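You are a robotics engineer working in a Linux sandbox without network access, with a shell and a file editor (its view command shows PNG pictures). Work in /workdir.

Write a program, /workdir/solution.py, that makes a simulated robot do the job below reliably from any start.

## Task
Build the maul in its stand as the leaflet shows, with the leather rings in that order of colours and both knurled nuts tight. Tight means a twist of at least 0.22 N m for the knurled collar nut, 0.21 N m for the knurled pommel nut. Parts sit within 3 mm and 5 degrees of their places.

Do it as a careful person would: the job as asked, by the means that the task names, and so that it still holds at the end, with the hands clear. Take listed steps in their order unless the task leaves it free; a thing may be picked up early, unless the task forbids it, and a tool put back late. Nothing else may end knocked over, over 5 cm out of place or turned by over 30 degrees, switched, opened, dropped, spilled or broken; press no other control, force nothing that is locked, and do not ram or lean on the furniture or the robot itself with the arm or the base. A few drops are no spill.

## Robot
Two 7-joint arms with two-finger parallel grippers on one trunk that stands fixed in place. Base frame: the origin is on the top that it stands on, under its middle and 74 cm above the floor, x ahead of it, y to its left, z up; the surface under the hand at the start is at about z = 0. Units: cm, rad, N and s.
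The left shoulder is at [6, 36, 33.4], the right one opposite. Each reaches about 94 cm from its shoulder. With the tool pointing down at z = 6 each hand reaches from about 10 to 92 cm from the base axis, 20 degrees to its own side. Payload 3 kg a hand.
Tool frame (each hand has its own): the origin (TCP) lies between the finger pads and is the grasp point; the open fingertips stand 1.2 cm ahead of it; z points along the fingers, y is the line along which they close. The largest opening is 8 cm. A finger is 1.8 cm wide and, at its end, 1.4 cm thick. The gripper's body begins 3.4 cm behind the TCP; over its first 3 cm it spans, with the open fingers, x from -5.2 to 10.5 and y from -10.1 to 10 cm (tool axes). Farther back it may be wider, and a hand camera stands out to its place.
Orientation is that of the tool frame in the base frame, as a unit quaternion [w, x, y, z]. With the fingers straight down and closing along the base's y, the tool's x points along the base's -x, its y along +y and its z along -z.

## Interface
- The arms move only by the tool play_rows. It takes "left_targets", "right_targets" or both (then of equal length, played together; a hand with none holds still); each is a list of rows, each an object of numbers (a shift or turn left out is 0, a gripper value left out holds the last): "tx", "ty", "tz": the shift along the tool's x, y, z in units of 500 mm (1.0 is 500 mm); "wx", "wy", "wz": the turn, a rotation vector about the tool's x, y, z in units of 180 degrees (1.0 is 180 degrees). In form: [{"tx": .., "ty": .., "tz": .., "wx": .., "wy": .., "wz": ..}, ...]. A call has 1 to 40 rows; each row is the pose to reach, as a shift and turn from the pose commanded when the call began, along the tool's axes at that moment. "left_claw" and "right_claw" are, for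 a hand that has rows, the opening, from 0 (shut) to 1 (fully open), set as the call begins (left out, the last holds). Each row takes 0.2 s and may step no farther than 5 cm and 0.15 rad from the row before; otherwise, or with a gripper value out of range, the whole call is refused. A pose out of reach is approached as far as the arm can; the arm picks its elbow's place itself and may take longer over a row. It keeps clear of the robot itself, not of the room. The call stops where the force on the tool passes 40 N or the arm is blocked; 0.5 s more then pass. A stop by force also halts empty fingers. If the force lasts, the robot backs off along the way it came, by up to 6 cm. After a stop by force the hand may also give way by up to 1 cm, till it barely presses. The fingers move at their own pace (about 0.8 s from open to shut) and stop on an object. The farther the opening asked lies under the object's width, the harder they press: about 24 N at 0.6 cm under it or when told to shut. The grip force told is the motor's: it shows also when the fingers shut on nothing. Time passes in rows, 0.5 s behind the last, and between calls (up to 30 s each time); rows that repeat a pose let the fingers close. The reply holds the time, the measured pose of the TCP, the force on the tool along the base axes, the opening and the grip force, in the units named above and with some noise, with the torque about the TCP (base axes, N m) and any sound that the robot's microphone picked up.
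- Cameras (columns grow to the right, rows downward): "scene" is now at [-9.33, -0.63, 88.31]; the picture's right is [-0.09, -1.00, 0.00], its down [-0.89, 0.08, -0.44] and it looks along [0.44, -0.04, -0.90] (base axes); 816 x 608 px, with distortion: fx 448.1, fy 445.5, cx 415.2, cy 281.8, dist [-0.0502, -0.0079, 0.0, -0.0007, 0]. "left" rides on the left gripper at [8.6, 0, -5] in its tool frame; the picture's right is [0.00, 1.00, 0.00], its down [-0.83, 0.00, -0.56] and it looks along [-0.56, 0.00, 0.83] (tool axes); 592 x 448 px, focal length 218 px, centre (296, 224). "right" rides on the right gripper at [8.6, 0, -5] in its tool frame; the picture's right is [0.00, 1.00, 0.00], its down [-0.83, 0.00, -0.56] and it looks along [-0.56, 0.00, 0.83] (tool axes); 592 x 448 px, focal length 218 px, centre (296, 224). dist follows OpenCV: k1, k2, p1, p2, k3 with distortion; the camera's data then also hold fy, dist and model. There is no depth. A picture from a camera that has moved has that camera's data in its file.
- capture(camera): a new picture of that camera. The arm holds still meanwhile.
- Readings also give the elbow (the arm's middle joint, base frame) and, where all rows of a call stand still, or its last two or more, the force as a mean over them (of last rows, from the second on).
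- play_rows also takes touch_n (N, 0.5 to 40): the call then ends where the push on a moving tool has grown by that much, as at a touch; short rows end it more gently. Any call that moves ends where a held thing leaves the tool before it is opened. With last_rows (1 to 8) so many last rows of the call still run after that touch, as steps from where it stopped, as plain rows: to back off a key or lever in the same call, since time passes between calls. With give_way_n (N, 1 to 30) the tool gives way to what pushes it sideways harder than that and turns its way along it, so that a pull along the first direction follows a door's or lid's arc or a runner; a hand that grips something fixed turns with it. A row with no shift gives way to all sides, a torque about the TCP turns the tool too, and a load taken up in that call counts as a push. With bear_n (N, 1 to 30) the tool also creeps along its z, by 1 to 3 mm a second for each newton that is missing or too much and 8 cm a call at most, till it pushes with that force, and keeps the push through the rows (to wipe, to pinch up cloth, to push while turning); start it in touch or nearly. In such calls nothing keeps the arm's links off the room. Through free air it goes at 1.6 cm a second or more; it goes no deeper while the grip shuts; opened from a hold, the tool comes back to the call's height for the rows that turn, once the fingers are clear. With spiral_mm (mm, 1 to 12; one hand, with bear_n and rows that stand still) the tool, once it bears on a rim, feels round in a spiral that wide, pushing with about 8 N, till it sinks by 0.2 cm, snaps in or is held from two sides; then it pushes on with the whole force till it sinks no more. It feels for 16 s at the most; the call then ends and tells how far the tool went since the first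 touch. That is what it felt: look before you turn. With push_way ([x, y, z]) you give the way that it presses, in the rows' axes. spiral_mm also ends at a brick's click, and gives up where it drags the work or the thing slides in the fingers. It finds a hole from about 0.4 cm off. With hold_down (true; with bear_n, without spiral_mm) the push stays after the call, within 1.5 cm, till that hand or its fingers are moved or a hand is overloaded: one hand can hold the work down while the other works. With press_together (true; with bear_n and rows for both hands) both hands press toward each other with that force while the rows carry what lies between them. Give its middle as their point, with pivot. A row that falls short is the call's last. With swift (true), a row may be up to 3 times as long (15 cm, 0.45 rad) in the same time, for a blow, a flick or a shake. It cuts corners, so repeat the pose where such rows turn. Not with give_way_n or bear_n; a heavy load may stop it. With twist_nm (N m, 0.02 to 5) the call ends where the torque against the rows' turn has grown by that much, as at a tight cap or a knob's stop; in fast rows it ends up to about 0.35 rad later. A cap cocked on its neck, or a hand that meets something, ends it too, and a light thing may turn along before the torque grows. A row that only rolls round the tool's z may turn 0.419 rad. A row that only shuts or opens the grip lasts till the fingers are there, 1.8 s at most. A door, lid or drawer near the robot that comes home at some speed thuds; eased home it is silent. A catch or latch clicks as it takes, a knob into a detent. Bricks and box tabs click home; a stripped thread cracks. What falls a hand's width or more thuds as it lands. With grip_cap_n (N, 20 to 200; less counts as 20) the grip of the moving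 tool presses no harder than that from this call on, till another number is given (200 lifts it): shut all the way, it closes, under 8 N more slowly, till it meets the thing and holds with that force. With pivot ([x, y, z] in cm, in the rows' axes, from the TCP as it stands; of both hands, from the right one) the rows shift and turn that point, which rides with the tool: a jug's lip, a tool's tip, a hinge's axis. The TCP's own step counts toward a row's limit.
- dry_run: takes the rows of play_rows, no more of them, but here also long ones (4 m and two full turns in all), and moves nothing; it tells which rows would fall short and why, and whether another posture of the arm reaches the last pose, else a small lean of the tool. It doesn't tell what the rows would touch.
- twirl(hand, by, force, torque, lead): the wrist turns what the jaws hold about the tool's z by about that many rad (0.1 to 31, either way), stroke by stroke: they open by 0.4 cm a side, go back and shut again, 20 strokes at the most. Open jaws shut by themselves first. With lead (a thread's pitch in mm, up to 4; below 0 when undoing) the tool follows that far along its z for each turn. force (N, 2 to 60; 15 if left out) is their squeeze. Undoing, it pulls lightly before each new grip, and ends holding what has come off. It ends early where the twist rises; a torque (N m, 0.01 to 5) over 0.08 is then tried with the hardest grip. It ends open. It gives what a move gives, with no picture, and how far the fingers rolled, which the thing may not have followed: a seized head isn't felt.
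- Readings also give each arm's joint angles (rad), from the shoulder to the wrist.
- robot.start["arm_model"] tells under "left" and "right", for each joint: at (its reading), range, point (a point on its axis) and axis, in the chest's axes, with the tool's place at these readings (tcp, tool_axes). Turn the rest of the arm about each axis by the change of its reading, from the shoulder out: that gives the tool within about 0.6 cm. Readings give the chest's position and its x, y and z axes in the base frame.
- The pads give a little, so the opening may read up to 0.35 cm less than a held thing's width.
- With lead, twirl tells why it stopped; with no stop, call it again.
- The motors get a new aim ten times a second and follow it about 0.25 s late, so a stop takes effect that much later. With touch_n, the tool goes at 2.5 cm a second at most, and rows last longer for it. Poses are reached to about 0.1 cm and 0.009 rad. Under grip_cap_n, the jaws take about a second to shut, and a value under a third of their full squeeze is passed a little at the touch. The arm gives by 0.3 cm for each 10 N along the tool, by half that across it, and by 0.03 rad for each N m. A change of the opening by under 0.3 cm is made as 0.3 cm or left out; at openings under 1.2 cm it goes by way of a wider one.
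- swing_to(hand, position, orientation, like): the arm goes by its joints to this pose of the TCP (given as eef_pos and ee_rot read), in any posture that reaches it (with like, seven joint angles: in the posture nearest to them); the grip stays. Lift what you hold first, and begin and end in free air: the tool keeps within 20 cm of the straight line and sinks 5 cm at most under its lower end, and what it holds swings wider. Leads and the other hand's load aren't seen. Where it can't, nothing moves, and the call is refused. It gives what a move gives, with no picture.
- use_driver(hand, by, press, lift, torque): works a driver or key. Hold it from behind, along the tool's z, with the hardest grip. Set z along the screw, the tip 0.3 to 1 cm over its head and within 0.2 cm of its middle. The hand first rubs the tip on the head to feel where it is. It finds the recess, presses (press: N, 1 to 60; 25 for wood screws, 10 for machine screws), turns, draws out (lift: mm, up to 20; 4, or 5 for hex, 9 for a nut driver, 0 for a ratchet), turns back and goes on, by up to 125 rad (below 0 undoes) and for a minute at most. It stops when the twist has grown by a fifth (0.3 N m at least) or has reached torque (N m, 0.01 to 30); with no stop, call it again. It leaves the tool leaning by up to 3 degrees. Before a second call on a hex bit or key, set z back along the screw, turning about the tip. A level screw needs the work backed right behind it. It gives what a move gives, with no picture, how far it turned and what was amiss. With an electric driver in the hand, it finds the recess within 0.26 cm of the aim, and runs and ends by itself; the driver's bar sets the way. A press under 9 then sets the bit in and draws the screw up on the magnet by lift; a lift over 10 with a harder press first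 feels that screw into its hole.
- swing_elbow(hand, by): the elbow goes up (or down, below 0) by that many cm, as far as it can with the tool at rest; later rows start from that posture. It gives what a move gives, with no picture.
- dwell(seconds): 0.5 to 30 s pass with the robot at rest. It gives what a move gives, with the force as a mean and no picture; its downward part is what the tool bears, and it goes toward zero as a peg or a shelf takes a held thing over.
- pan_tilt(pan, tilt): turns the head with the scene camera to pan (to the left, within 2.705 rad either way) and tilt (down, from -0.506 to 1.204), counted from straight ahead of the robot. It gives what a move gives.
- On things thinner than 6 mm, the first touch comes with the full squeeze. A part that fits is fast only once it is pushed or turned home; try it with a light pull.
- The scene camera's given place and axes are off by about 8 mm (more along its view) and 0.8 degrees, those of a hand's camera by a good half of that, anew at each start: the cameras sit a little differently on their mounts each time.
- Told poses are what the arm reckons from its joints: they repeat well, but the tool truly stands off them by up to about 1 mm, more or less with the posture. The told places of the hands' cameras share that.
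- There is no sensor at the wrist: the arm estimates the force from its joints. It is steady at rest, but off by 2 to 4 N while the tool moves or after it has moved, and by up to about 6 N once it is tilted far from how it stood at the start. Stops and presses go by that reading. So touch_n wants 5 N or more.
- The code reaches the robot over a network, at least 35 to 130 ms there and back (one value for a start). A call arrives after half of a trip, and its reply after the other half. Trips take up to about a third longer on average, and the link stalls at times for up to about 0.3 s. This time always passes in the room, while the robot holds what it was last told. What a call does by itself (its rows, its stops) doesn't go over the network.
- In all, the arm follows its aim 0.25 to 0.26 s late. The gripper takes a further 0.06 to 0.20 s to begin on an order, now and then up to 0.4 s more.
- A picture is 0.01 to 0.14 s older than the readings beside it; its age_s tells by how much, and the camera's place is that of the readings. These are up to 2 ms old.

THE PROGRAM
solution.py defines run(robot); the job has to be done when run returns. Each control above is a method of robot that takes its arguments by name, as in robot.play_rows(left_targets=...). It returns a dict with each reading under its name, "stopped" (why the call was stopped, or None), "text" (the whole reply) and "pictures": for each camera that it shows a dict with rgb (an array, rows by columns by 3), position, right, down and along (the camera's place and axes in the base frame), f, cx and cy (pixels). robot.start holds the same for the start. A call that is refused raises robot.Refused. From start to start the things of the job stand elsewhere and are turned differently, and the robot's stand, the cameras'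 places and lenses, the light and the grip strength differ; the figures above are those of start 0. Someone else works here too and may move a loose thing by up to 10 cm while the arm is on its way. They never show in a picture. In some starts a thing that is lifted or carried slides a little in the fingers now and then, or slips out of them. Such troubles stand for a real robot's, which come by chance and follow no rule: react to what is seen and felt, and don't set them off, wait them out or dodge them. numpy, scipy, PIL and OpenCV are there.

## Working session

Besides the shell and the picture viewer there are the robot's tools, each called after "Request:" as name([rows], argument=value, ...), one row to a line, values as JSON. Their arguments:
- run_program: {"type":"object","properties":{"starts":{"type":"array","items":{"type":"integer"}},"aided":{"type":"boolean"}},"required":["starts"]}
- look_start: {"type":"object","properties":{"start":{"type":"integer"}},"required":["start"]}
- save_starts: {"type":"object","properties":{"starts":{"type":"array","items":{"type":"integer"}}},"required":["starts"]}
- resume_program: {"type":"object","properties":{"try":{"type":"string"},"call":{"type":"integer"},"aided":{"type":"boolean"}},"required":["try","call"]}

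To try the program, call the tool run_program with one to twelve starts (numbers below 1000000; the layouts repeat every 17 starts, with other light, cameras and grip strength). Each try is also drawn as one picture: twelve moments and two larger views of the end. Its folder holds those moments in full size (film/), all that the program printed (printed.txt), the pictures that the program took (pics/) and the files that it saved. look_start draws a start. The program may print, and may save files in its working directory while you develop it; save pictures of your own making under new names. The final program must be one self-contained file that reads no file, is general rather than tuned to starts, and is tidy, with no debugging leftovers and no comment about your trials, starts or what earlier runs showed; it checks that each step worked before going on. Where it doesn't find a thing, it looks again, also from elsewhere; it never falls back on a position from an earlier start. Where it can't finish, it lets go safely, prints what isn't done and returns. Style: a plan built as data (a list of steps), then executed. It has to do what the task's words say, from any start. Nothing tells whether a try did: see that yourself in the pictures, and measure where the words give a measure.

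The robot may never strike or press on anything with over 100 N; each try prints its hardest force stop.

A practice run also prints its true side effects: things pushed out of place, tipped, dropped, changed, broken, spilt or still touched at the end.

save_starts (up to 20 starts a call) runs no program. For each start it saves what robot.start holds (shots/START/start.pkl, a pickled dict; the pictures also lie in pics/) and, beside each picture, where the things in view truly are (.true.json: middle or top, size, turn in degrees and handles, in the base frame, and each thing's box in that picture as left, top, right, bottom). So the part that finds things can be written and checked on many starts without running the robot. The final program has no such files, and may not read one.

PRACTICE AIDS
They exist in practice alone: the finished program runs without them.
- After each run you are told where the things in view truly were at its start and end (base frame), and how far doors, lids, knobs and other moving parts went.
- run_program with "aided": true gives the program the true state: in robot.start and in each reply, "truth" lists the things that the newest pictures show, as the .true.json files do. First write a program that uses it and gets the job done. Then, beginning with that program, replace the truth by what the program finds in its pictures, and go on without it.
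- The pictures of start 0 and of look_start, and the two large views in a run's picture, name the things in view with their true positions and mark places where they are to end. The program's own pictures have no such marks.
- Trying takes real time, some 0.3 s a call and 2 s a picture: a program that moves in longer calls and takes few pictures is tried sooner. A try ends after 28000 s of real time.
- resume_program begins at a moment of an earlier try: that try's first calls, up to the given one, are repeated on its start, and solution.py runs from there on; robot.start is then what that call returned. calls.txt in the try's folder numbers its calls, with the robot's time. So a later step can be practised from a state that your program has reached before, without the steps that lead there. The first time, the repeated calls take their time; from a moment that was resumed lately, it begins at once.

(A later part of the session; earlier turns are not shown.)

```bash
cd /workdir && cat src/f_job.py
```

```text
# ---------------------------------------------------------------- the job

SEARCH = np.array([(0, 0), (0, 0), (1, 0), (-1, 0), (0, 1), (0, -1)])


class Job:
    """Carries out the steps of the plan and recovers from what goes wrong."""

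    def __init__(self, robot):
        self.bench = Bench(robot)
        self.arm = None      # the arm at work
        self.way_out = []    # poses that lead its hand back into free air
        self.gripped = None  # its load as it lay in the fingers when they had just shut
        self.offered = None  # the last step whose part got as far as the stand

    # Holding a part

    def holds(self, part):
        """Whether the fingers stand as far apart as the part is wide."""
        width = 2 * part.profile[-1 if part is CORE else 0][0]
        return -0.35 < self.arm.width - width < 0.2

    def check_hold(self):
        if not self.holds(self.gripped.part):
            raise Retry(f"the {self.gripped.part.name} has slipped out of the fingers")

    def inspect_hold(self, standing=False):
        """Look how the held part lies in the fingers now; gives the view."""
        arm, part = self.arm, self.gripped.part
        view = arm.look()
        self.check_hold()
        arm.load = self.gripped
        arm.hold(part, *find_held(view, part, *arm.load_pose, arm.pos, arm.axes, standing))
        return view

    def stand_upright(self, target, twist=0.0):
        """Bring the held part's foot to a target, with the part plumb and twisted about its axis."""
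        arm, (foot, axes) = self.arm, self.arm.load_pose
        turn = rot(twist * UP) @ righting(axes[:, 2])
        arm.reach(target + turn @ (arm.aim[0] - foot), turn @ arm.aim[1])

    def lower(self, target, lowest, force):
        """Bring the held part's foot to a target and sink it till it meets something; the height it reaches."""
        arm = self.arm
        arm.reach(target - arm.axes @ arm.load.foot)
        arm.line(arm.aim[0] + (lowest - target[2]) * UP, pace=0.4, touch_n=force)
        self.check_hold()
        return arm.load_pose[0][2]

    def let_go(self):
        self.arm.grip(self.arm.load.part.opening)
        self.arm.load = None

    def back_out(self):
        while self.way_out:
            self.arm.line(*self.way_out.pop())

    def close_on(self, thing, grasp):
        arm, part = self.arm, thing.part
        self.bench.upset.add(part)
        if not arm.line(*grasp, pace=0.5, touch_n=7):
            self.bench.give_up_on(thing, f"the fingers met something on their way to the {part.name}")
        arm.grip(0)
        if not self.holds(part):
            arm.grip(part.opening)
            self.bench.give_up_on(thing, f"the fingers missed the {part.name}")
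        self.bench.forget(thing)

    def pick(self, thing):
        """Take a loose part off the bench; true if it is held so that it can go onto the maul."""
        bench, part = self.bench, thing.part
        self.arm, path = arm, path = bench.approach(thing)
        for number, half in ((0, 13), (2, 6)):
            arm.reach(*path[number], opening=part.opening)
            self.way_out = [path[0]]
            expected, thing = thing, bench.confirm(arm.look(), thing, half)
            turn = rot(thing.lies * (thing.yaw - expected.yaw) * UP)
            path = [(thing.foot + turn @ (pos - expected.foot), turn @ axes) for pos, axes in path]
            if not arm.can_follow(path[2:], part.opening, [thing]):
                raise Retry(f"the way to the {part.name} is not clear")
        arm.reach(*path[2])
        self.way_out = [path[0]]
        self.close_on(thing, path[4])
        (foot, axes), closing = thing.pose, arm.axes[:, 1]
        arm.hold(part, foot - closing * (closing @ (foot - arm.pos)), axes)
        self.gripped = arm.load
        self.inspect_hold(standing=True)
        self.gripped = arm.load
        self.back_out()
        self.check_hold()
        return arm.axes[2, 2] < -0.99 and arm in bench.builders and not thing.fall

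    def put_down(self):
        """Set the held part down on a free spot, as upright as the hand can turn it, to be taken afresh."""
        arm, bench, part = self.arm, self.bench, self.gripped.part
        self.inspect_hold()
        plumb = np.arctan2(-arm.load.axes[0, 2], -arm.load.axes[2, 2])
        tilt = np.clip(plumb, *((-1.1, 0.75) if part is HEAD else (-0.85, 0.5)))
        lean = abs(plumb - tilt)
        rest = part.radius * np.sin(lean) + part.height * max(-np.cos(lean), 0)
        for spot in bench.free_spots(part):
            paths = [[(at(spot, rest + z) - axes @ arm.load.foot, axes) for z in (12, 6, 0.2)]
                     for axes in (tool_axes(yaw, tilt) for yaw in YAWS)]
            if bench.take_up([(arm, paths, 0)], part.opening):
                break
        else:
            raise Retry(f"there is no place to put the {part.name} down")
        self.way_out = [arm.aim]
        self.inspect_hold()
        if not lean:
            self.stand_upright(at(spot, 2))
        if self.lower(at(spot, rest + 2), rest - 1.3, 6) < rest - 1.0:
            raise Retry(f"the {part.name} has not met the bench")
        thing = Sighting(part, at(arm.load_pose[0], 0), 1.0)
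        self.let_go()
        bench.note(bench.loose + [thing])
        if not lean:
            bench.upset.discard(part)
        self.back_out()
        return thing

    def raise_core(self, thing):
        """Stand the fallen core up on its foot."""
        bench = self.bench
        view = bench.look_down_on(thing.foot + 8 * heading(thing.yaw), bench.hands)
        thing = bench.confirm(view, thing, 8) if view else thing
        self.arm, path = arm, path = bench.approach(thing)
        arm.reach(*path[2], opening=CORE.opening)
        self.way_out = [path[0]]
        self.close_on(thing, path[4])
        if arm.follow(path[5:-1]):
            self.way_out = [path[-1]]
            arm.line(arm.aim[0] - 1.3 * UP, pace=0.4, touch_n=6)
        arm.grip(CORE.opening)
        self.back_out()
        return Sighting(CORE, thing.foot - 2.2 * heading(thing.yaw), 1.0)

    def fetch(self, part):
        """Get a part into a hand that points straight down, by way of a handier spot if need be."""
        thing = self.bench.locate(part)
        if part is CORE and thing.lies:
            thing = self.raise_core(thing)
            self.bench.note(self.bench.loose + [thing])
        if not (self.pick(thing) or self.pick(self.put_down())):
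            raise Retry(f"the {part.name} cannot be taken from straight above")

    def bring(self, step, heights, yaws):
        """Carry the held part over the stand, to the first of the given heights of its foot."""
        arm, part, self.offered = self.arm, step.part, step
        paths = [[(at(arm.axis, z + part.grip), tool_axes(yaw)) for z in heights] for yaw in yaws]
        facing_leaflet = np.maximum(np.cos(yaws), 0)
        chosen = self.bench.take_up([(arm, paths, -facing_leaflet)], part.opening, [*MAUL, "stand"])
        if not chosen:
            raise Retry(f"the {arm.name} hand cannot bring the {part.name} over the stand")
        self.way_out = [paths[chosen[1]][0]]

    def release(self, step):
        self.let_go()
        self.bench.note_maul(step.top)
        self.way_out = [(at(self.arm.pos, 26.5), self.arm.aim[1])]
        self.back_out()
        if not sits_at(self.arm.look(), step.part, at(self.arm.axis, step.seat), self.bench.leaflet):
            raise Retry(f"the {step.part.name} is not seen in its place")

    def is_done(self, step):
        """Whether a part that was last held near the stand is in its place after all, as seen from two sides."""
        self.bench.note_maul(step.top)
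        for side in (np.pi / 2, -np.pi / 2):
            paths = [[(at(self.bench.stand, 27.5), tool_axes(side + turn))] for turn in np.linspace(-1.2, 1.2, 9)]
            arm, _ = self.bench.take_up([(arm, paths, 0) for arm in self.bench.builders]) or (None, None)
            if arm and sits_at(arm.look(), step.part, at(arm.axis, step.seat), self.bench.leaflet):
                return True
        self.offered = None
        return False

    def close_in_on_nut(self, step, paths_for):
        """Bring an open hand to the start of a way to work a nut; the way's number, or None."""
        chosen = self.bench.take_up([(arm, paths_for(arm), 0) for arm in self.bench.builders], step.part.opening, MAUL)
        if chosen:
            self.arm = chosen[0]
            self.arm.grip(step.part.opening)
            return chosen[1]
        return None

    def measure_gap(self, step):
        """How high a nut stands over its seat, as seen from the nearest pose on the way out."""
        self.arm.reach(*self.way_out[-1])
        height = find_gap(self.arm.look(), step.part, at(self.arm.axis, step.seat))
        if height is None:
            raise Retry(f"the {step.part.name} is not seen on the rod")
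        return height

    def judge_nut(self, step, firm):
        if self.measure_gap(step) > 0.25:
            raise Retry(f"the {step.part.name} has not come down to its seat")
        if not firm:
            print(f"The {step.part.name} is wrung with the hardest grip, but a twist of {step.twist} N m was not felt.")
        self.back_out()

    # The steps

    def look_around(self, step):
        self.bench.prepare()

    def make_room(self, step):
        """Move aside the parts that lie too close to the stand."""
        for _ in self.bench.wanted:
            thing = next(filter(self.bench.will_be_hemmed_in, self.bench.loose), None)
            if thing is None:
                return
            self.pick(thing)
            self.put_down()

    def insert(self, step):
        """Stand the core's hexagonal foot in the socket."""
        def askew(axes):
            return wrap(bearing(axes[:, 0]) - np.pi / 2, np.pi / 3)

        self.fetch(step.part)
        arm = self.arm
        self.bench.note_maul(0)
        self.bring(step, (11, 6, step.seat), np.arange(6) * np.pi / 3 - askew(tool_axes(0) @ arm.load.axes))
        socket = find_axis(self.inspect_hold(), stand_outline(), arm.axis)
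        for nudge in 0.09 * SEARCH:
            above = at(socket[:2] + nudge, SOCKET_TOP + 0.9)
            self.stand_upright(above, -askew(arm.load_pose[1]))
            self.inspect_hold()
            if self.lower(above, step.seat - 0.3, 6) < step.seat + 0.35:
                return self.release(step)
            arm.reach(arm.aim[0] + 1.2 * UP)
            self.inspect_hold()
        raise Retry("the core's foot does not enter the socket")

    def thread(self, step):
        """Pass a part over the tip of the rod, as far down as the hand can follow, and let it go."""
        part = step.part
        hover = ROD_TIP + 1.0 + (part.grip + 5) * part.radius / (8.6 - part.radius)
        lowest = max(step.seat - 0.2, ROD_TIP - 2.3 - part.grip)
        self.fetch(part)
        self.bring(step, (hover, ROD_TIP, lowest), YAWS)
        arm = self.arm
        for nudge in 0.15 * SEARCH:
            view, (foot, axes) = self.inspect_hold(), arm.load_pose
            if axes[2, 2] < np.cos(0.12) or gap(foot, arm.pos) > 0.6:
                raise Retry(f"the {part.name} has slid in the fingers")
            tip = find_axis(view, tip_outline(view.eye - arm.axis, ROD_TIP), arm.axis)
            if self.lower(at(tip[:2] + nudge, ROD_TIP + 0.6), lowest, 5) < max(ROD_TIP - 1, (ROD_TIP + step.seat) / 2):
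                return self.release(step)
            arm.reach(*self.way_out[0])
        raise Retry(f"the {part.name} does not go over the rod")

    def tighten_from_the_side(self, step):
        """Run a nut with the rod through it down in long strokes, then wring it in short ones until it holds."""
        part, lead = step.part, step.pitch / (2 * np.pi)

        def pose(arm, yaw, turn=0.0, out=0.0, rise=0.0):
            return at(arm.axis - out * heading(yaw), step.seat + 1.7 + rise - turn * lead), tool_axes(yaw - turn, 0.96)

        for span in (2.4, 1.6, 1.0):
            number = self.close_in_on_nut(step, lambda arm: [
                [pose(arm, yaw, 0, out, 3.5) for out in (9, 4.5, 0)]
                + [pose(arm, yaw, turn) for turn in np.linspace(0, span, 9)] for yaw in YAWS])
            if number is not None:
                break
        else:
            raise Retry(f"no hand can get at the {part.name} on the rod")
        arm, yaw = self.arm, YAWS[number]
        self.way_out = [arm.aim, pose(arm, yaw, rise=3.5)]

        def turn_to(goal, **options):
            now = wrap(yaw - bearing(arm.aim[1][:, 1]) + np.pi / 2 - span / 2) + span / 2
            if abs(goal - now) > 0.01:
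                turns = np.linspace(now, goal, int(abs(goal - now) / 0.14) + 2)
                arm.follow([pose(arm, yaw, turn) for turn in [*turns[1:], goal]], **options)

        def stroke(start, turn):
            """Grip at one angle, turn clockwise and open; the twist that the nut held at the end of the turn."""
            turn_to(start)
            arm.grip(0)
            gripped = self.holds(part)
            w0 = arm.width  # DEV
            if gripped:
                turn_to(start + turn, twist_nm=0.9)
            loaded = arm.moment[2]
            w1 = arm.width  # DEV
            arm.grip(part.opening)
            twist = loaded - arm.moment[2]
            print("stroke", round(turn, 2), "twist", round(twist, 2), round(start, 2), w0, w1)  # DEV
            turn_to(0)
            if not gripped:
                raise Retry(f"the fingers missed the {part.name}")
            return twist

        for _ in range(5):
            left = self.measure_gap(step) / lead
            arm.reach(*pose(arm, yaw), pace=1.5)
            strokes = int(np.ceil((left - 3) / span))
            if left < 5.5 or any(stroke(0, (left - 3) / strokes) > step.twist + 0.1 for _ in range(strokes)):
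                break
        # The fingers bite best on the rising flank of a knurl, so the short strokes begin at staggered angles.
        wrung = (stroke(count % 4 * 0.13, 0.35) for count in range(60))
        self.judge_nut(step, list(islice((twist for twist in wrung if twist > step.twist + 0.05), 3)))

    def tighten_from_above(self, step):
        """Twirl a cap nut down its thread until the wrist has twice felt more than the twist asked for."""
        part, lead, firm = step.part, step.pitch / (2 * np.pi), 0
        number = self.close_in_on_nut(step, lambda arm: [
            [(at(arm.axis, step.seat + 5), tool_axes(yaw))]
            + [(at(arm.axis, step.seat + part.grip), tool_axes(yaw - turn)) for turn in np.linspace(0, 2.4, 5)]
            for yaw in YAWS])
        if number is None:
            raise Retry(f"no hand can get at the {part.name} on the rod")
        arm = self.arm
        self.way_out = [arm.aim]
        for _ in range(9):
            height = max(self.measure_gap(step), 0)
            arm.reach(at(arm.axis, step.seat + height + part.grip), pace=1.5)
            try:
                reply = arm.send("twirl", hand=arm.name, by=min(height / lead + 3, 15), force=60,
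                                 torque=step.twist + 0.06, lead=10 * step.pitch)
            finally:
                arm.aim = arm.pos, tool_axes(bearing(-arm.axes[:, 0]))
                self.way_out = [(at(arm.axis, step.seat + 5), arm.aim[1])]
            arm.grip(part.opening)
            firm += "twist" in (reply["stopped"] or "")
            if firm == 2:
                break
        self.judge_nut(step, firm)

    # Running the plan

    def recover(self):
        """Get back to free air with empty fingers."""
        self.back_out()
        if self.arm and self.arm.load:
            if self.holds(self.gripped.part):
                self.put_down()
            else:
                self.arm.load = None
                self.bench.survey([])

    def carry_out(self, step):
        """Try a step until it has worked; false if it keeps failing."""
        for _ in range(12):
            try:
                self.recover()
                if self.offered is not step or not self.is_done(step):
                    getattr(self, step.action)(step)
            except Retry as trouble:
                print(f"{trouble}; trying again")
                continue
            if step.adds_part:
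                self.bench.wanted.remove(step.part)
                self.bench.upset.discard(step.part)
            return True
        return False

    def finish(self):
        """Put down whatever is still held and take both hands away."""
        for _ in range(3):
            try:
                self.recover()
                for arm in self.bench.arms:
                    self.bench.park(arm)
                return
            except Retry as trouble:
                print(f"{trouble}; trying again")
```

```bash
cd /workdir && cat src/0_head.py src/a_geom.py src/e_job.py src/g_run.py
```

```text
"""Builds the stacked leather maul in its stand. Lengths are in cm, angles in rad."""

from dataclasses import dataclass
from itertools import dropwhile, islice

import cv2
import numpy as np
from scipy.ndimage import maximum_filter
from scipy.optimize import least_squares
from scipy.sparse.csgraph import dijkstra
from scipy.spatial.transform import Rotation

# ---------------------------------------------------------------- the parts and the plan


@dataclass(frozen=True)
class Part:
    name: str
    colour: tuple
    profile: tuple  # (radius, height) pairs from the foot upward
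    hole: float     # radius of its bore
    grip: float     # height of the grasp point over the foot

    @property
    def radius(self):
        return max(radius for radius, _ in self.profile)

    @property
    def height(self):
        return self.profile[-1][1]

    @property
    def bulk(self):
        """Radius and height of its body; of the core, that is its foot."""
        return (FOOT_ACROSS / 2, 1.0) if self is CORE else (self.radius, self.height)

    @property
    def falls(self):
        """The angles at which it can come to rest when it has toppled."""
        return [np.pi / 2 + 0.068 * (self is CORE)] + [np.pi] * (self in (COLLAR, POMMEL))

    @property
    def period(self):
        """The turn after which it looks the same, lying on its side."""
        return np.pi if len(self.profile) == 2 else 2 * np.pi

    @property
    def opening(self):
        """An opening of the fingers that clears it."""
        return max(2 * self.radius + 1.4, 3.5)


@dataclass(frozen=True)
class Step:
    action: str
    part: Part = None
    seat: float = 0.0   # height at which the part's foot is to end
    twist: float = 0.0  # N m that count as tight
    pitch: float = 0.0

    @property
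    def adds_part(self):
        return self.action in ("insert", "thread")

    @property
    def top(self):
        """How high the stack on the rod reaches after it."""
        return self.seat + self.part.bulk[1]

    def __str__(self):
        return self.action.replace("_", " ") + (f" ({self.part.name})" if self.part else "")


def leather_ring(shade, *colour):
    return Part(shade + " leather ring", colour, ((1.6, 0), (1.6, 1.0)), 0.43, 1.35)


# A tone is lightness, red over green and green over blue, as log ratios to the bench's mat.
# A colour is a pair of tones: plain, and with the light glancing off it.
MAT = (0, 0, 0), (0.05, 0, 0)
PAPER = (0.8, 0.10, 0.09), (1.2, 0.10, 0.09)
BRASS = (0.25, 0.33, 0.98), (0.85, 0.22, 0.80)
WOOD_TONE = 0.38, 0.30, 0.45
USUAL_LIGHT = 4.2, -0.05, 0.02  # the mat's own tone in a picture with no colour cast

CORE = Part("core", ((0.4, 0.08, 0.07), (1.05, 0.06, 0.05)),
            ((0.55, 1.0), (0.55, 8.6), (0.385, 8.6), (0.385, 20.4)), 0.0, 18.8)
WASHER = Part("brass washer", BRASS, ((2.4, 0), (2.4, 0.8)), 0.62, 1.35)
HEAD = Part("nylon head", ((0.75, 0.10, 0.10), (1.1, 0.08, 0.07)), ((2.6, 0), (2.6, 6.0)), 0.62, 5.2)
COLLAR = Part("collar nut", BRASS, ((1.88, 0), (1.88, 1.05), (1.65, 1.6)), 0.62, 1.35)
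BLACK = leather_ring("black", (-0.66, 0.11, 0.09), (-0.25, 0.08, 0.04))
CREAM = leather_ring("cream", (0.55, 0.17, 0.28), (0.72, 0.15, 0.22))
BROWN = leather_ring("brown", (-0.23, 0.55, 0.46), (0.08, 0.39, 0.22))
RED = leather_ring("red", (-0.32, 1.04, 0.13), (0.06, 0.66, 0.05))
BUTT = Part("butt plate", ((0.7, 0.08, 0.05), (1.05, 0.07, 0.03)), ((1.7, 0), (1.7, 0.8)), 0.43, 1.35)
POMMEL = Part("pommel nut", BRASS,
              ((1.4, 0), (1.4, 1.6), (1.35, 1.77), (1.21, 1.91), (1.01, 2.02), (0.3, 2.2)), 0.43, 1.5)

PLAN = [
    Step("look_around"),
    Step("make_room"),
    Step("insert", CORE, 1.2),
    Step("thread", WASHER, 2.2),
    Step("thread", HEAD, 3.0),
    Step("thread", COLLAR, 10.05),
    Step("tighten_from_the_side", COLLAR, 9.0, twist=0.22, pitch=0.175),
    Step("thread", BLACK, 10.6),
    Step("thread", CREAM, 11.6),
    Step("thread", BROWN, 12.6),
    Step("thread", BROWN, 13.6),
    Step("thread", RED, 14.6),
    Step("thread", BROWN, 15.6),
    Step("thread", BROWN, 16.6),
    Step("thread", CREAM, 17.6),
    Step("thread", BLACK, 18.6),
    Step("thread", BUTT, 19.6),
    Step("thread", POMMEL, 21.05),
    Step("tighten_from_above", POMMEL, 20.4, twist=0.21, pitch=0.125),
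]

FOOT_ACROSS, SOCKET_ACROSS, SOCKET_TOP, ROD_TIP = 3.4, 3.48, 2.0, 21.6

# ---------------------------------------------------------------- geometry

UP = np.array([0.0, 0.0, 1.0])
TOOL_DOWN = np.diag([-1.0, 1.0, -1.0])


def rot(vector):
    return Rotation.from_rotvec(vector).as_matrix()


def rotvec(matrix):
    return Rotation.from_matrix(matrix).as_rotvec()


def tool_axes(yaw, tilt=0.0):
    """Fingers down with the camera looking along yaw; tilt swings the fingers that way."""
    return rot([0, 0, yaw]) @ rot([0, -tilt, 0]) @ TOOL_DOWN


def heading(angle):
    return np.array([np.cos(angle), np.sin(angle), 0.0])


def bearing(vector):
    return float(np.arctan2(vector[1], vector[0]))


def wrap(angle, period=2 * np.pi):
    return (angle + period / 2) % period - period / 2


def at(point, z):
    return np.array([point[0], point[1], z], float)


def unit(vectors):
    return vectors / np.maximum(np.linalg.norm(vectors, axis=-1, keepdims=True), 1e-9)


def righting(direction):
    """The smallest turn that makes a direction point straight up."""
    return rot(unit(np.cross(direction, UP)) * np.arccos(np.clip(direction[..., 2:], -1, 1)))


def gap(a, b):
    """Distance between two points as seen from above."""
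    return float(np.hypot(a[0] - b[0], a[1] - b[1]))


def spokes(count):
    angles = np.arange(count) * 2 * np.pi / count
    return np.stack([np.cos(angles), np.sin(angles), np.zeros(count)], 1)


def level_grid(centre, half, step):
    """Points on a level rectangle around a centre, as rows along x and columns along y."""
    x, y = (step * np.arange(-round(h / step), round(h / step) + 1) for h in np.broadcast_to(half, 2))
    return np.stack(np.meshgrid(x, y, [0.0], indexing="ij"), -1)[:, :, 0] + centre


# ---------------------------------------------------------------- the bench

YAWS = np.radians(np.arange(0, 360, 15))
MAUL = ("rod", "handle", "head")


def box(origin, low, high):
    return solid(origin, 0, [(sign * axis, corner) for sign, corner in ((-1, low), (1, high)) for axis in np.eye(3)])


def board(edge, yaw, right, left):
    """A leaflet that leans back from its lower edge, with all that lies behind it."""
    return solid(edge, yaw, [((-0.866, 0, 0.5), (-0.8, 0, 0)), (UP, 27.3 * UP),
                             ((0, -1, 0), (0, right, 0)), ((0, 1, 0), (0, left, 0))])


def grasp_path(thing, yaw, tilt, standoff):
    """A straight approach to a part; a tilted hand takes it with the fingertips."""
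    part, (foot, own), axes = thing.part, thing.pose, tool_axes(yaw, tilt)
    point = foot + own[:, 2] * (max(part.height / 2, part.height - 1.6) if thing.fall else part.grip)
    height = max(point[2], 1.2 * np.cos(tilt) + 0.9 * abs(np.sin(tilt)) + 0.13)
    grasp = at(point, height) - np.clip(tilt, -0.5, 0.5) * heading(yaw)
    path = [(grasp - back * axes[:, 2], axes) for back in (standoff, 7.5, 4.5, 2, 0)]
    if part is CORE and thing.lies:
        # It goes on to raise the tip about the edge of the foot, and to back off.
        edge, hinge = at(foot, 0), np.cross(heading(thing.yaw), UP)
        path += [(edge + 0.4 * UP + turn @ (grasp - edge), turn @ axes)
                 for turn in rot(np.linspace(0, thing.fall, 24)[:, None] * hinge)]
        path.append((path[-1][0] - 6 * path[-1][1][:, 2], path[-1][1]))
    return path


class Bench:
    """What is known of the stand, the loose parts and the room, and the ways of finding out."""

    def __init__(self, robot):
        self.room = Room()
        readings = dict(robot.start)
        self.arms = left, right = [Arm(robot, readings, name, self.room) for name in ("left", "right")]
        left.other, right.other = right, left
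        self.builders = []  # the arms that can work over the stand
        self.scene_mount = np.zeros(6)
        self.stand = self.leaflet = None
        self.stack_top = 0.0
        self.loose = []
        self.mistaken = []  # places where no part could be had after all
        self.upset = set()  # parts that may have toppled
        self.wanted = [step.part for step in PLAN if step.adds_part]
        self.room.posts["mast foot"] = (0, 0, 5.2, 9)
        self.room.solids["mast bracket"] = box((0, 0), (-10, -2.7, 9), (7.3, 2.7, 11))
        self.room.solids["mast"] = solid((0, 0), 0, [((1, 0, 0.2), (1.5, 0, 11)), ((-1, 0, -0.2), (-2, 0, 11)),
                                                     ((0, 1, 0), (0, 1.7, 0)), ((0, -1, 0), (0, -1.7, 0))])

    # Choosing and moving an arm

    def park(self, arm):
        """Turn an arm as far away from the bench as the walls allow."""
        if arm.is_parked:
            return
        places = [(turn * np.sign(arm.chain.shoulder[1]), reach) for turn in np.linspace(0, 2, 9) for reach in (42, 58)]
        poses = [(at(arm.chain.shoulder + reach * heading(turn), 42), tool_axes(turn)) for turn, reach in places]
        bias = np.abs(places) @ [2, 0.05]
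        for _, number, posture in arm.rank([[pose] for pose in poses], bias=bias, seeds=1)[:4]:
            if arm.swing(posture, poses[number]):
                break
        arm.parking = arm.joints

    def take_up(self, options, opening=None, ignore=(), seeds=10):
        """Bring a hand to the start of the best tool path that it can really follow.

        Options are (arm, paths, bias); the answer is the arm and the path's number, or None."""
        ranked = [(merit - 0.3 * arm.is_parked, arm, paths[number], number, posture) for arm, paths, bias in options
                  for merit, number, posture in arm.rank(paths, opening, ignore, bias, seeds)]
        tried = []
        for _, arm, path, number, posture in sorted(ranked, key=lambda option: -option[0]):
            if len(tried) < 6 and all(np.abs(posture - other).max() > 0.4 for other in tried):
                tried.append(posture)
                self.park(arm.other)
                if arm.swing(posture, path[0]) and (len(path) == 1 or arm.can_follow(path, opening, ignore)):
                    return arm, number
        return None

    def look_down_on(self, spot, arms, yaws=YAWS[::2]):
        """A hand camera's view of a spot on the bench, or None if no hand gets there."""
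        paths = [[(at(spot - back * heading(yaw), 29.5), tool_axes(yaw))] for yaw in yaws for back in (7, 1, 15, -4)]
        chosen = self.take_up([(arm, paths, np.tile([1, 0.5, 0, -0.5], len(yaws))) for arm in arms])
        return chosen and chosen[0].look()

    # Getting to know the room

    def scene_view(self, spot):
        """The head camera's view toward a spot, with both arms out of the way."""
        for arm in self.arms:
            self.park(arm)
        arm.send("pan_tilt", pan=bearing(spot - [-10, 0, 0]), tilt=1.1)
        return View(arm.send("capture", camera="scene")["pictures"]["scene"], self.scene_mount)

    def set_walls(self, ahead, right):
        self.room.solids["wall ahead"] = solid((ahead, 0), 0, [((-1, 0, 0), (0, 0, 0))])
        self.room.solids["wall on the right"] = solid((0, right), 0, [((0, 1, 0), (0, 0, 0))])

    def prepare(self):
        """Find the stand, calibrate all cameras on it, and map the bench."""
        for arm in self.arms:
            arm.reach(at(arm.pos, max(arm.pos[2], 36)), opening=8)
        extent = np.concatenate([arm.chain.place(arm.balls, arm.joints)[0] for arm in self.arms])
        self.set_walls(max(58, extent[:, 0].max() + 6), min(-68, extent[:, 1].min() - 6))
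        self.room.solids["unseen parts"] = box((0, 0), (-10, -200, 0), (200, 200, 22))
        self.room.solids["leaflet"] = box((0, 0), (46, -200, 0), (200, 200, 27.3))
        for side in (10, 40, -20):
            spot = np.array([32.0, side, 0])
            seen = find_stand(self.scene_view(spot), spot, (25, 60))
            if self.calibrate_from_afar(self.arms[0], spot if seen is None else seen):
                break
        else:
            raise Retry("the stand was not found")
        self.stand = self.arms[0].axis
        self.set_walls(self.stand[0] + 36.5, self.stand[1] - 109)
        self.room.solids["stand"] = box(self.stand, (-3.4, -5.8, 0), (3.4, 5.8, SOCKET_TOP))
        self.room.solids["next leaflet"] = board(self.stand + [14.5, 0, 0], 0, -200, -52)
        self.arms[1].parking = None
        self.calibrate_from_afar(self.arms[1], self.stand)
        scene = self.scene_view(self.stand)
        mount, _, quality = calibrate([scene], self.scene_mount, self.stand, 8.0, known=True)
        self.scene_mount = mount if quality > 0.75 else self.scene_mount
        scene.correct(self.scene_mount)
        leaflets = (find_leaflet(view, self.stand) for view in [scene, *self.arms[0].views])
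        self.leaflet = next(filter(None, leaflets), None)
        if self.leaflet is None:
            raise Retry("the leaflet was not found")
        self.room.solids["leaflet"] = board(self.leaflet.edge, self.leaflet.yaw, -22, 22)
        self.survey(self.wanted, scene)
        del self.room.solids["unseen parts"]
        self.builders = [arm for arm in self.hands[::-1] if self.calibrate_from_close(arm)]
        if not self.builders:
            raise Retry("no hand gets a close view of the stand")

    @property
    def hands(self):
        """The arms whose cameras are calibrated."""
        return [arm for arm in self.arms if arm.axis is not None]

    def calibrate_from_afar(self, arm, guess):
        """View the stand from all sides; its place and the camera's mount both follow from the views."""
        facing, arm.views = bearing(guess - arm.chain.shoulder), []
        for turn, aside in ((0, 0), (1.5, 9), (3.0, -9), (-1.5, 9), (-0.5, -9)):
            yaws = facing + turn + np.array([-0.5, -0.25, 0, 0.25, 0.5])
            view = self.look_down_on(guess + aside * heading(facing + turn + np.pi / 2), [arm], yaws)
            if view and not arm.views and self.stand is None:
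                guess = find_stand(view, guess, 22)
                if guess is None:
                    return False
            if view and view.shows(placed(stand_outline(), guess)[0]).all():
                arm.views.append(view)
        return len(arm.views) > 1 and self.accept_calibration(arm, guess, 2.5, 0.9)

    def calibrate_from_close(self, arm):
        """Add views from as near as the work will be done; true if the arm can work over the stand."""
        yaws, count = YAWS, len(arm.views)
        for _ in range(2):
            paths = [[(at(arm.axis + 2 * heading(yaw), z), tool_axes(yaw)) for z in (28, 21, 14, 8)] for yaw in yaws]
            chosen = self.take_up([(arm, paths, 0)])
            if chosen:
                arm.reach(*paths[chosen[1]][-1])
                arm.views.append(arm.look())
                arm.reach(*paths[chosen[1]][0])
                yaws = yaws[chosen[1]] + np.pi + np.linspace(-1, 1, 9)
        return len(arm.views) > count and self.accept_calibration(arm, arm.axis, 0.6, 0.75)

    @staticmethod
    def accept_calibration(arm, guess, leeway, least):
        mount, axis, quality = calibrate(arm.views, arm.mount, guess, leeway)
        if quality > least:
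            arm.mount, arm.axis = mount, axis
        return quality > least

    # Keeping track of the parts

    def note_maul(self, top):
        """Keep the arms clear of the maul, whose stack has grown to a height; 0 for an empty stand."""
        self.stack_top = top
        for name, radius, height in zip(MAUL, (0.7, 1.95, 2.7), (ROD_TIP * (top > 0), top, min(top, 9))):
            self.room.posts[name] = (*self.stand[:2], radius, height)

    def note(self, things):
        self.loose = things
        self.room.posts = {name: post for name, post in self.room.posts.items() if isinstance(name, str)}
        for thing in things:
            self.room.posts[thing] = (*thing.foot[:2], thing.size[0] + 0.15, thing.size[1])

    def forget(self, thing):
        self.note([other for other in self.loose if other is not thing])

    def is_behind_maul(self, eye, thing):
        ray = np.linspace(thing.foot + thing.size[1] * UP, eye, 200)
        return ((np.hypot(*(ray - self.stand).T[:2]) < 1.2) & (ray[:, 2] < self.stack_top + 0.5)).any()

    def scan(self, view, centre, half):
        """Note the parts that a view shows around a place, and give them."""
        close = np.linalg.norm(view.eye - centre) < 30
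        parts = dict.fromkeys(self.wanted)
        seen = [thing for thing in find_parts(view, parts, self.upset, centre, half, self.leaflet, 0.48 if close else 0.55)
                if (np.abs(thing.foot - self.stand)[:2] > [4.3, 6.7]).any() and gap(thing.foot, (0, 0)) > 6
                and not self.is_behind_maul(view.eye, thing)
                and (close or all(gap(thing.foot, place) > 1.5 for place in self.mistaken))]
        self.note(seen + [old for old in self.loose if all(gap(old.foot, new.foot) > 3 for new in seen)])
        return seen

    def missing(self, parts):
        return any(parts.count(part) > sum(thing.part is part for thing in self.loose) for part in parts)

    def survey(self, parts, scene=None):
        """Look for parts all over the bench: from the head, and where that fails from the hands."""
        self.scan(scene or self.scene_view(self.stand), self.stand + [-1, -3, 0], (38, 46))
        for spot in self.stand + [(x, y, 0) for x in (-20, 0, 18) for y in (28, 0, -28)]:
            if not self.missing(parts):
                return
            view = self.look_down_on(spot, self.hands)
            if view:
                self.scan(view, spot, 20)

    def locate(self, part):
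        if self.missing([part]):
            self.survey([part])
        if self.missing([part]):
            self.mistaken.clear()
            self.upset.add(part)
            raise Retry(f"no {part.name} is to be seen")
        return max((thing for thing in self.loose if thing.part is part), key=lambda thing: thing.score)

    def give_up_on(self, thing, reason):
        self.forget(thing)
        self.mistaken.append(thing.foot)
        raise Retry(reason)

    def confirm(self, view, thing, half):
        """A part's exact place as a close view shows it; its neighbours are noted anew."""
        for seen in self.scan(view, thing.foot, half):
            turn = wrap(seen.yaw - thing.yaw, thing.part.period)
            if (seen.part is thing.part and seen.fall == thing.fall and gap(seen.foot, thing.foot) < 1.2
                    and abs(turn) * seen.lies < 0.3):
                seen.yaw = thing.yaw + turn
                sharpen(view, seen)
                return seen
        return self.give_up_on(thing, f"the {thing.part.name} is not where it was seen")

    def approach(self, thing):
        """Bring a hand to the start of a way to grasp a part; the arm and that way.

        The hand stays as upright as it can, but leans over a toppled part so as to be able to turn it up."""
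        part = thing.part
        steep = [-0.78, 0.7, -1.0] if part is HEAD else [-0.78]
        choices = [([0], 13.5), ([0, 0.26, -0.26], 8), ([0.5, -0.5], 8), (steep, 8)]
        if thing.fall:
            choices = [([-0.78, 0.45], 8), ([-0.5, 0.26], 8), ([-0.01, 0.01], 8)]
        for tilts, standoff in choices:
            ways = [(yaw, tilt) for tilt in tilts for yaw in ([thing.yaw + np.pi * (tilt > 0)] if thing.lies else YAWS)]
            paths, bias = [grasp_path(thing, *way, standoff) for way in ways], np.abs(ways) @ [0, -3]
            options = [(arm, paths, bias + 6 * (arm in self.builders)) for arm in self.hands]
            chosen = self.take_up(options, part.opening, [thing], 10 * len(tilts) + 10)
            if chosen:
                return chosen[0], paths[chosen[1]]
        return self.give_up_on(thing, f"no hand can get at the {part.name}")

    def is_handy(self, thing):
        """Whether a hand that builds could take a part from straight above."""
        paths = [grasp_path(thing, yaw, 0, 8) for yaw in YAWS]
        return any(merit > 2 for arm in self.builders for merit, _, _ in arm.rank(paths, thing.part.opening, [thing]))

    def will_be_hemmed_in(self, thing):
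        """Whether the maul, by the time that a part is wanted, would keep the hands from it."""
        if gap(thing.foot, self.stand) > 12 or thing.part is CORE:
            return False
        self.note_maul(max(step.seat for step in PLAN if step.part is thing.part))
        handy = not thing.fall and self.is_handy(thing)
        self.note_maul(0)
        return not handy

    def free_spots(self, part):
        """Places beside the stand with room to put a part down and take it again, the best first."""
        spots = level_grid(self.stand - 5 * heading(0), (12, 28), 4.0).reshape(-1, 3)
        room = self.room.gaps(spots[:, None] + UP, np.zeros(1))
        away = np.linalg.norm(spots - self.stand, axis=1)
        reach = np.min([np.linalg.norm((spots - arm.chain.shoulder)[:, :2], axis=1) for arm in self.arms], 0)
        merit = np.minimum(room, 6) - 0.1 * np.abs(away - 15) + 0.2 * np.minimum(reach, 38)
        for i in np.argsort(-merit):
            if room[i] > part.radius + 2 and away[i] > 12 and self.is_handy(Sighting(part, spots[i], 1.0)):
                yield spots[i]


def run(robot):
    job = Job(robot)
    undone = list(dropwhile(job.carry_out, PLAN))
    job.finish()
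    print("Not done: " + ", ".join(map(str, undone)) if undone else "The maul is built.")
```

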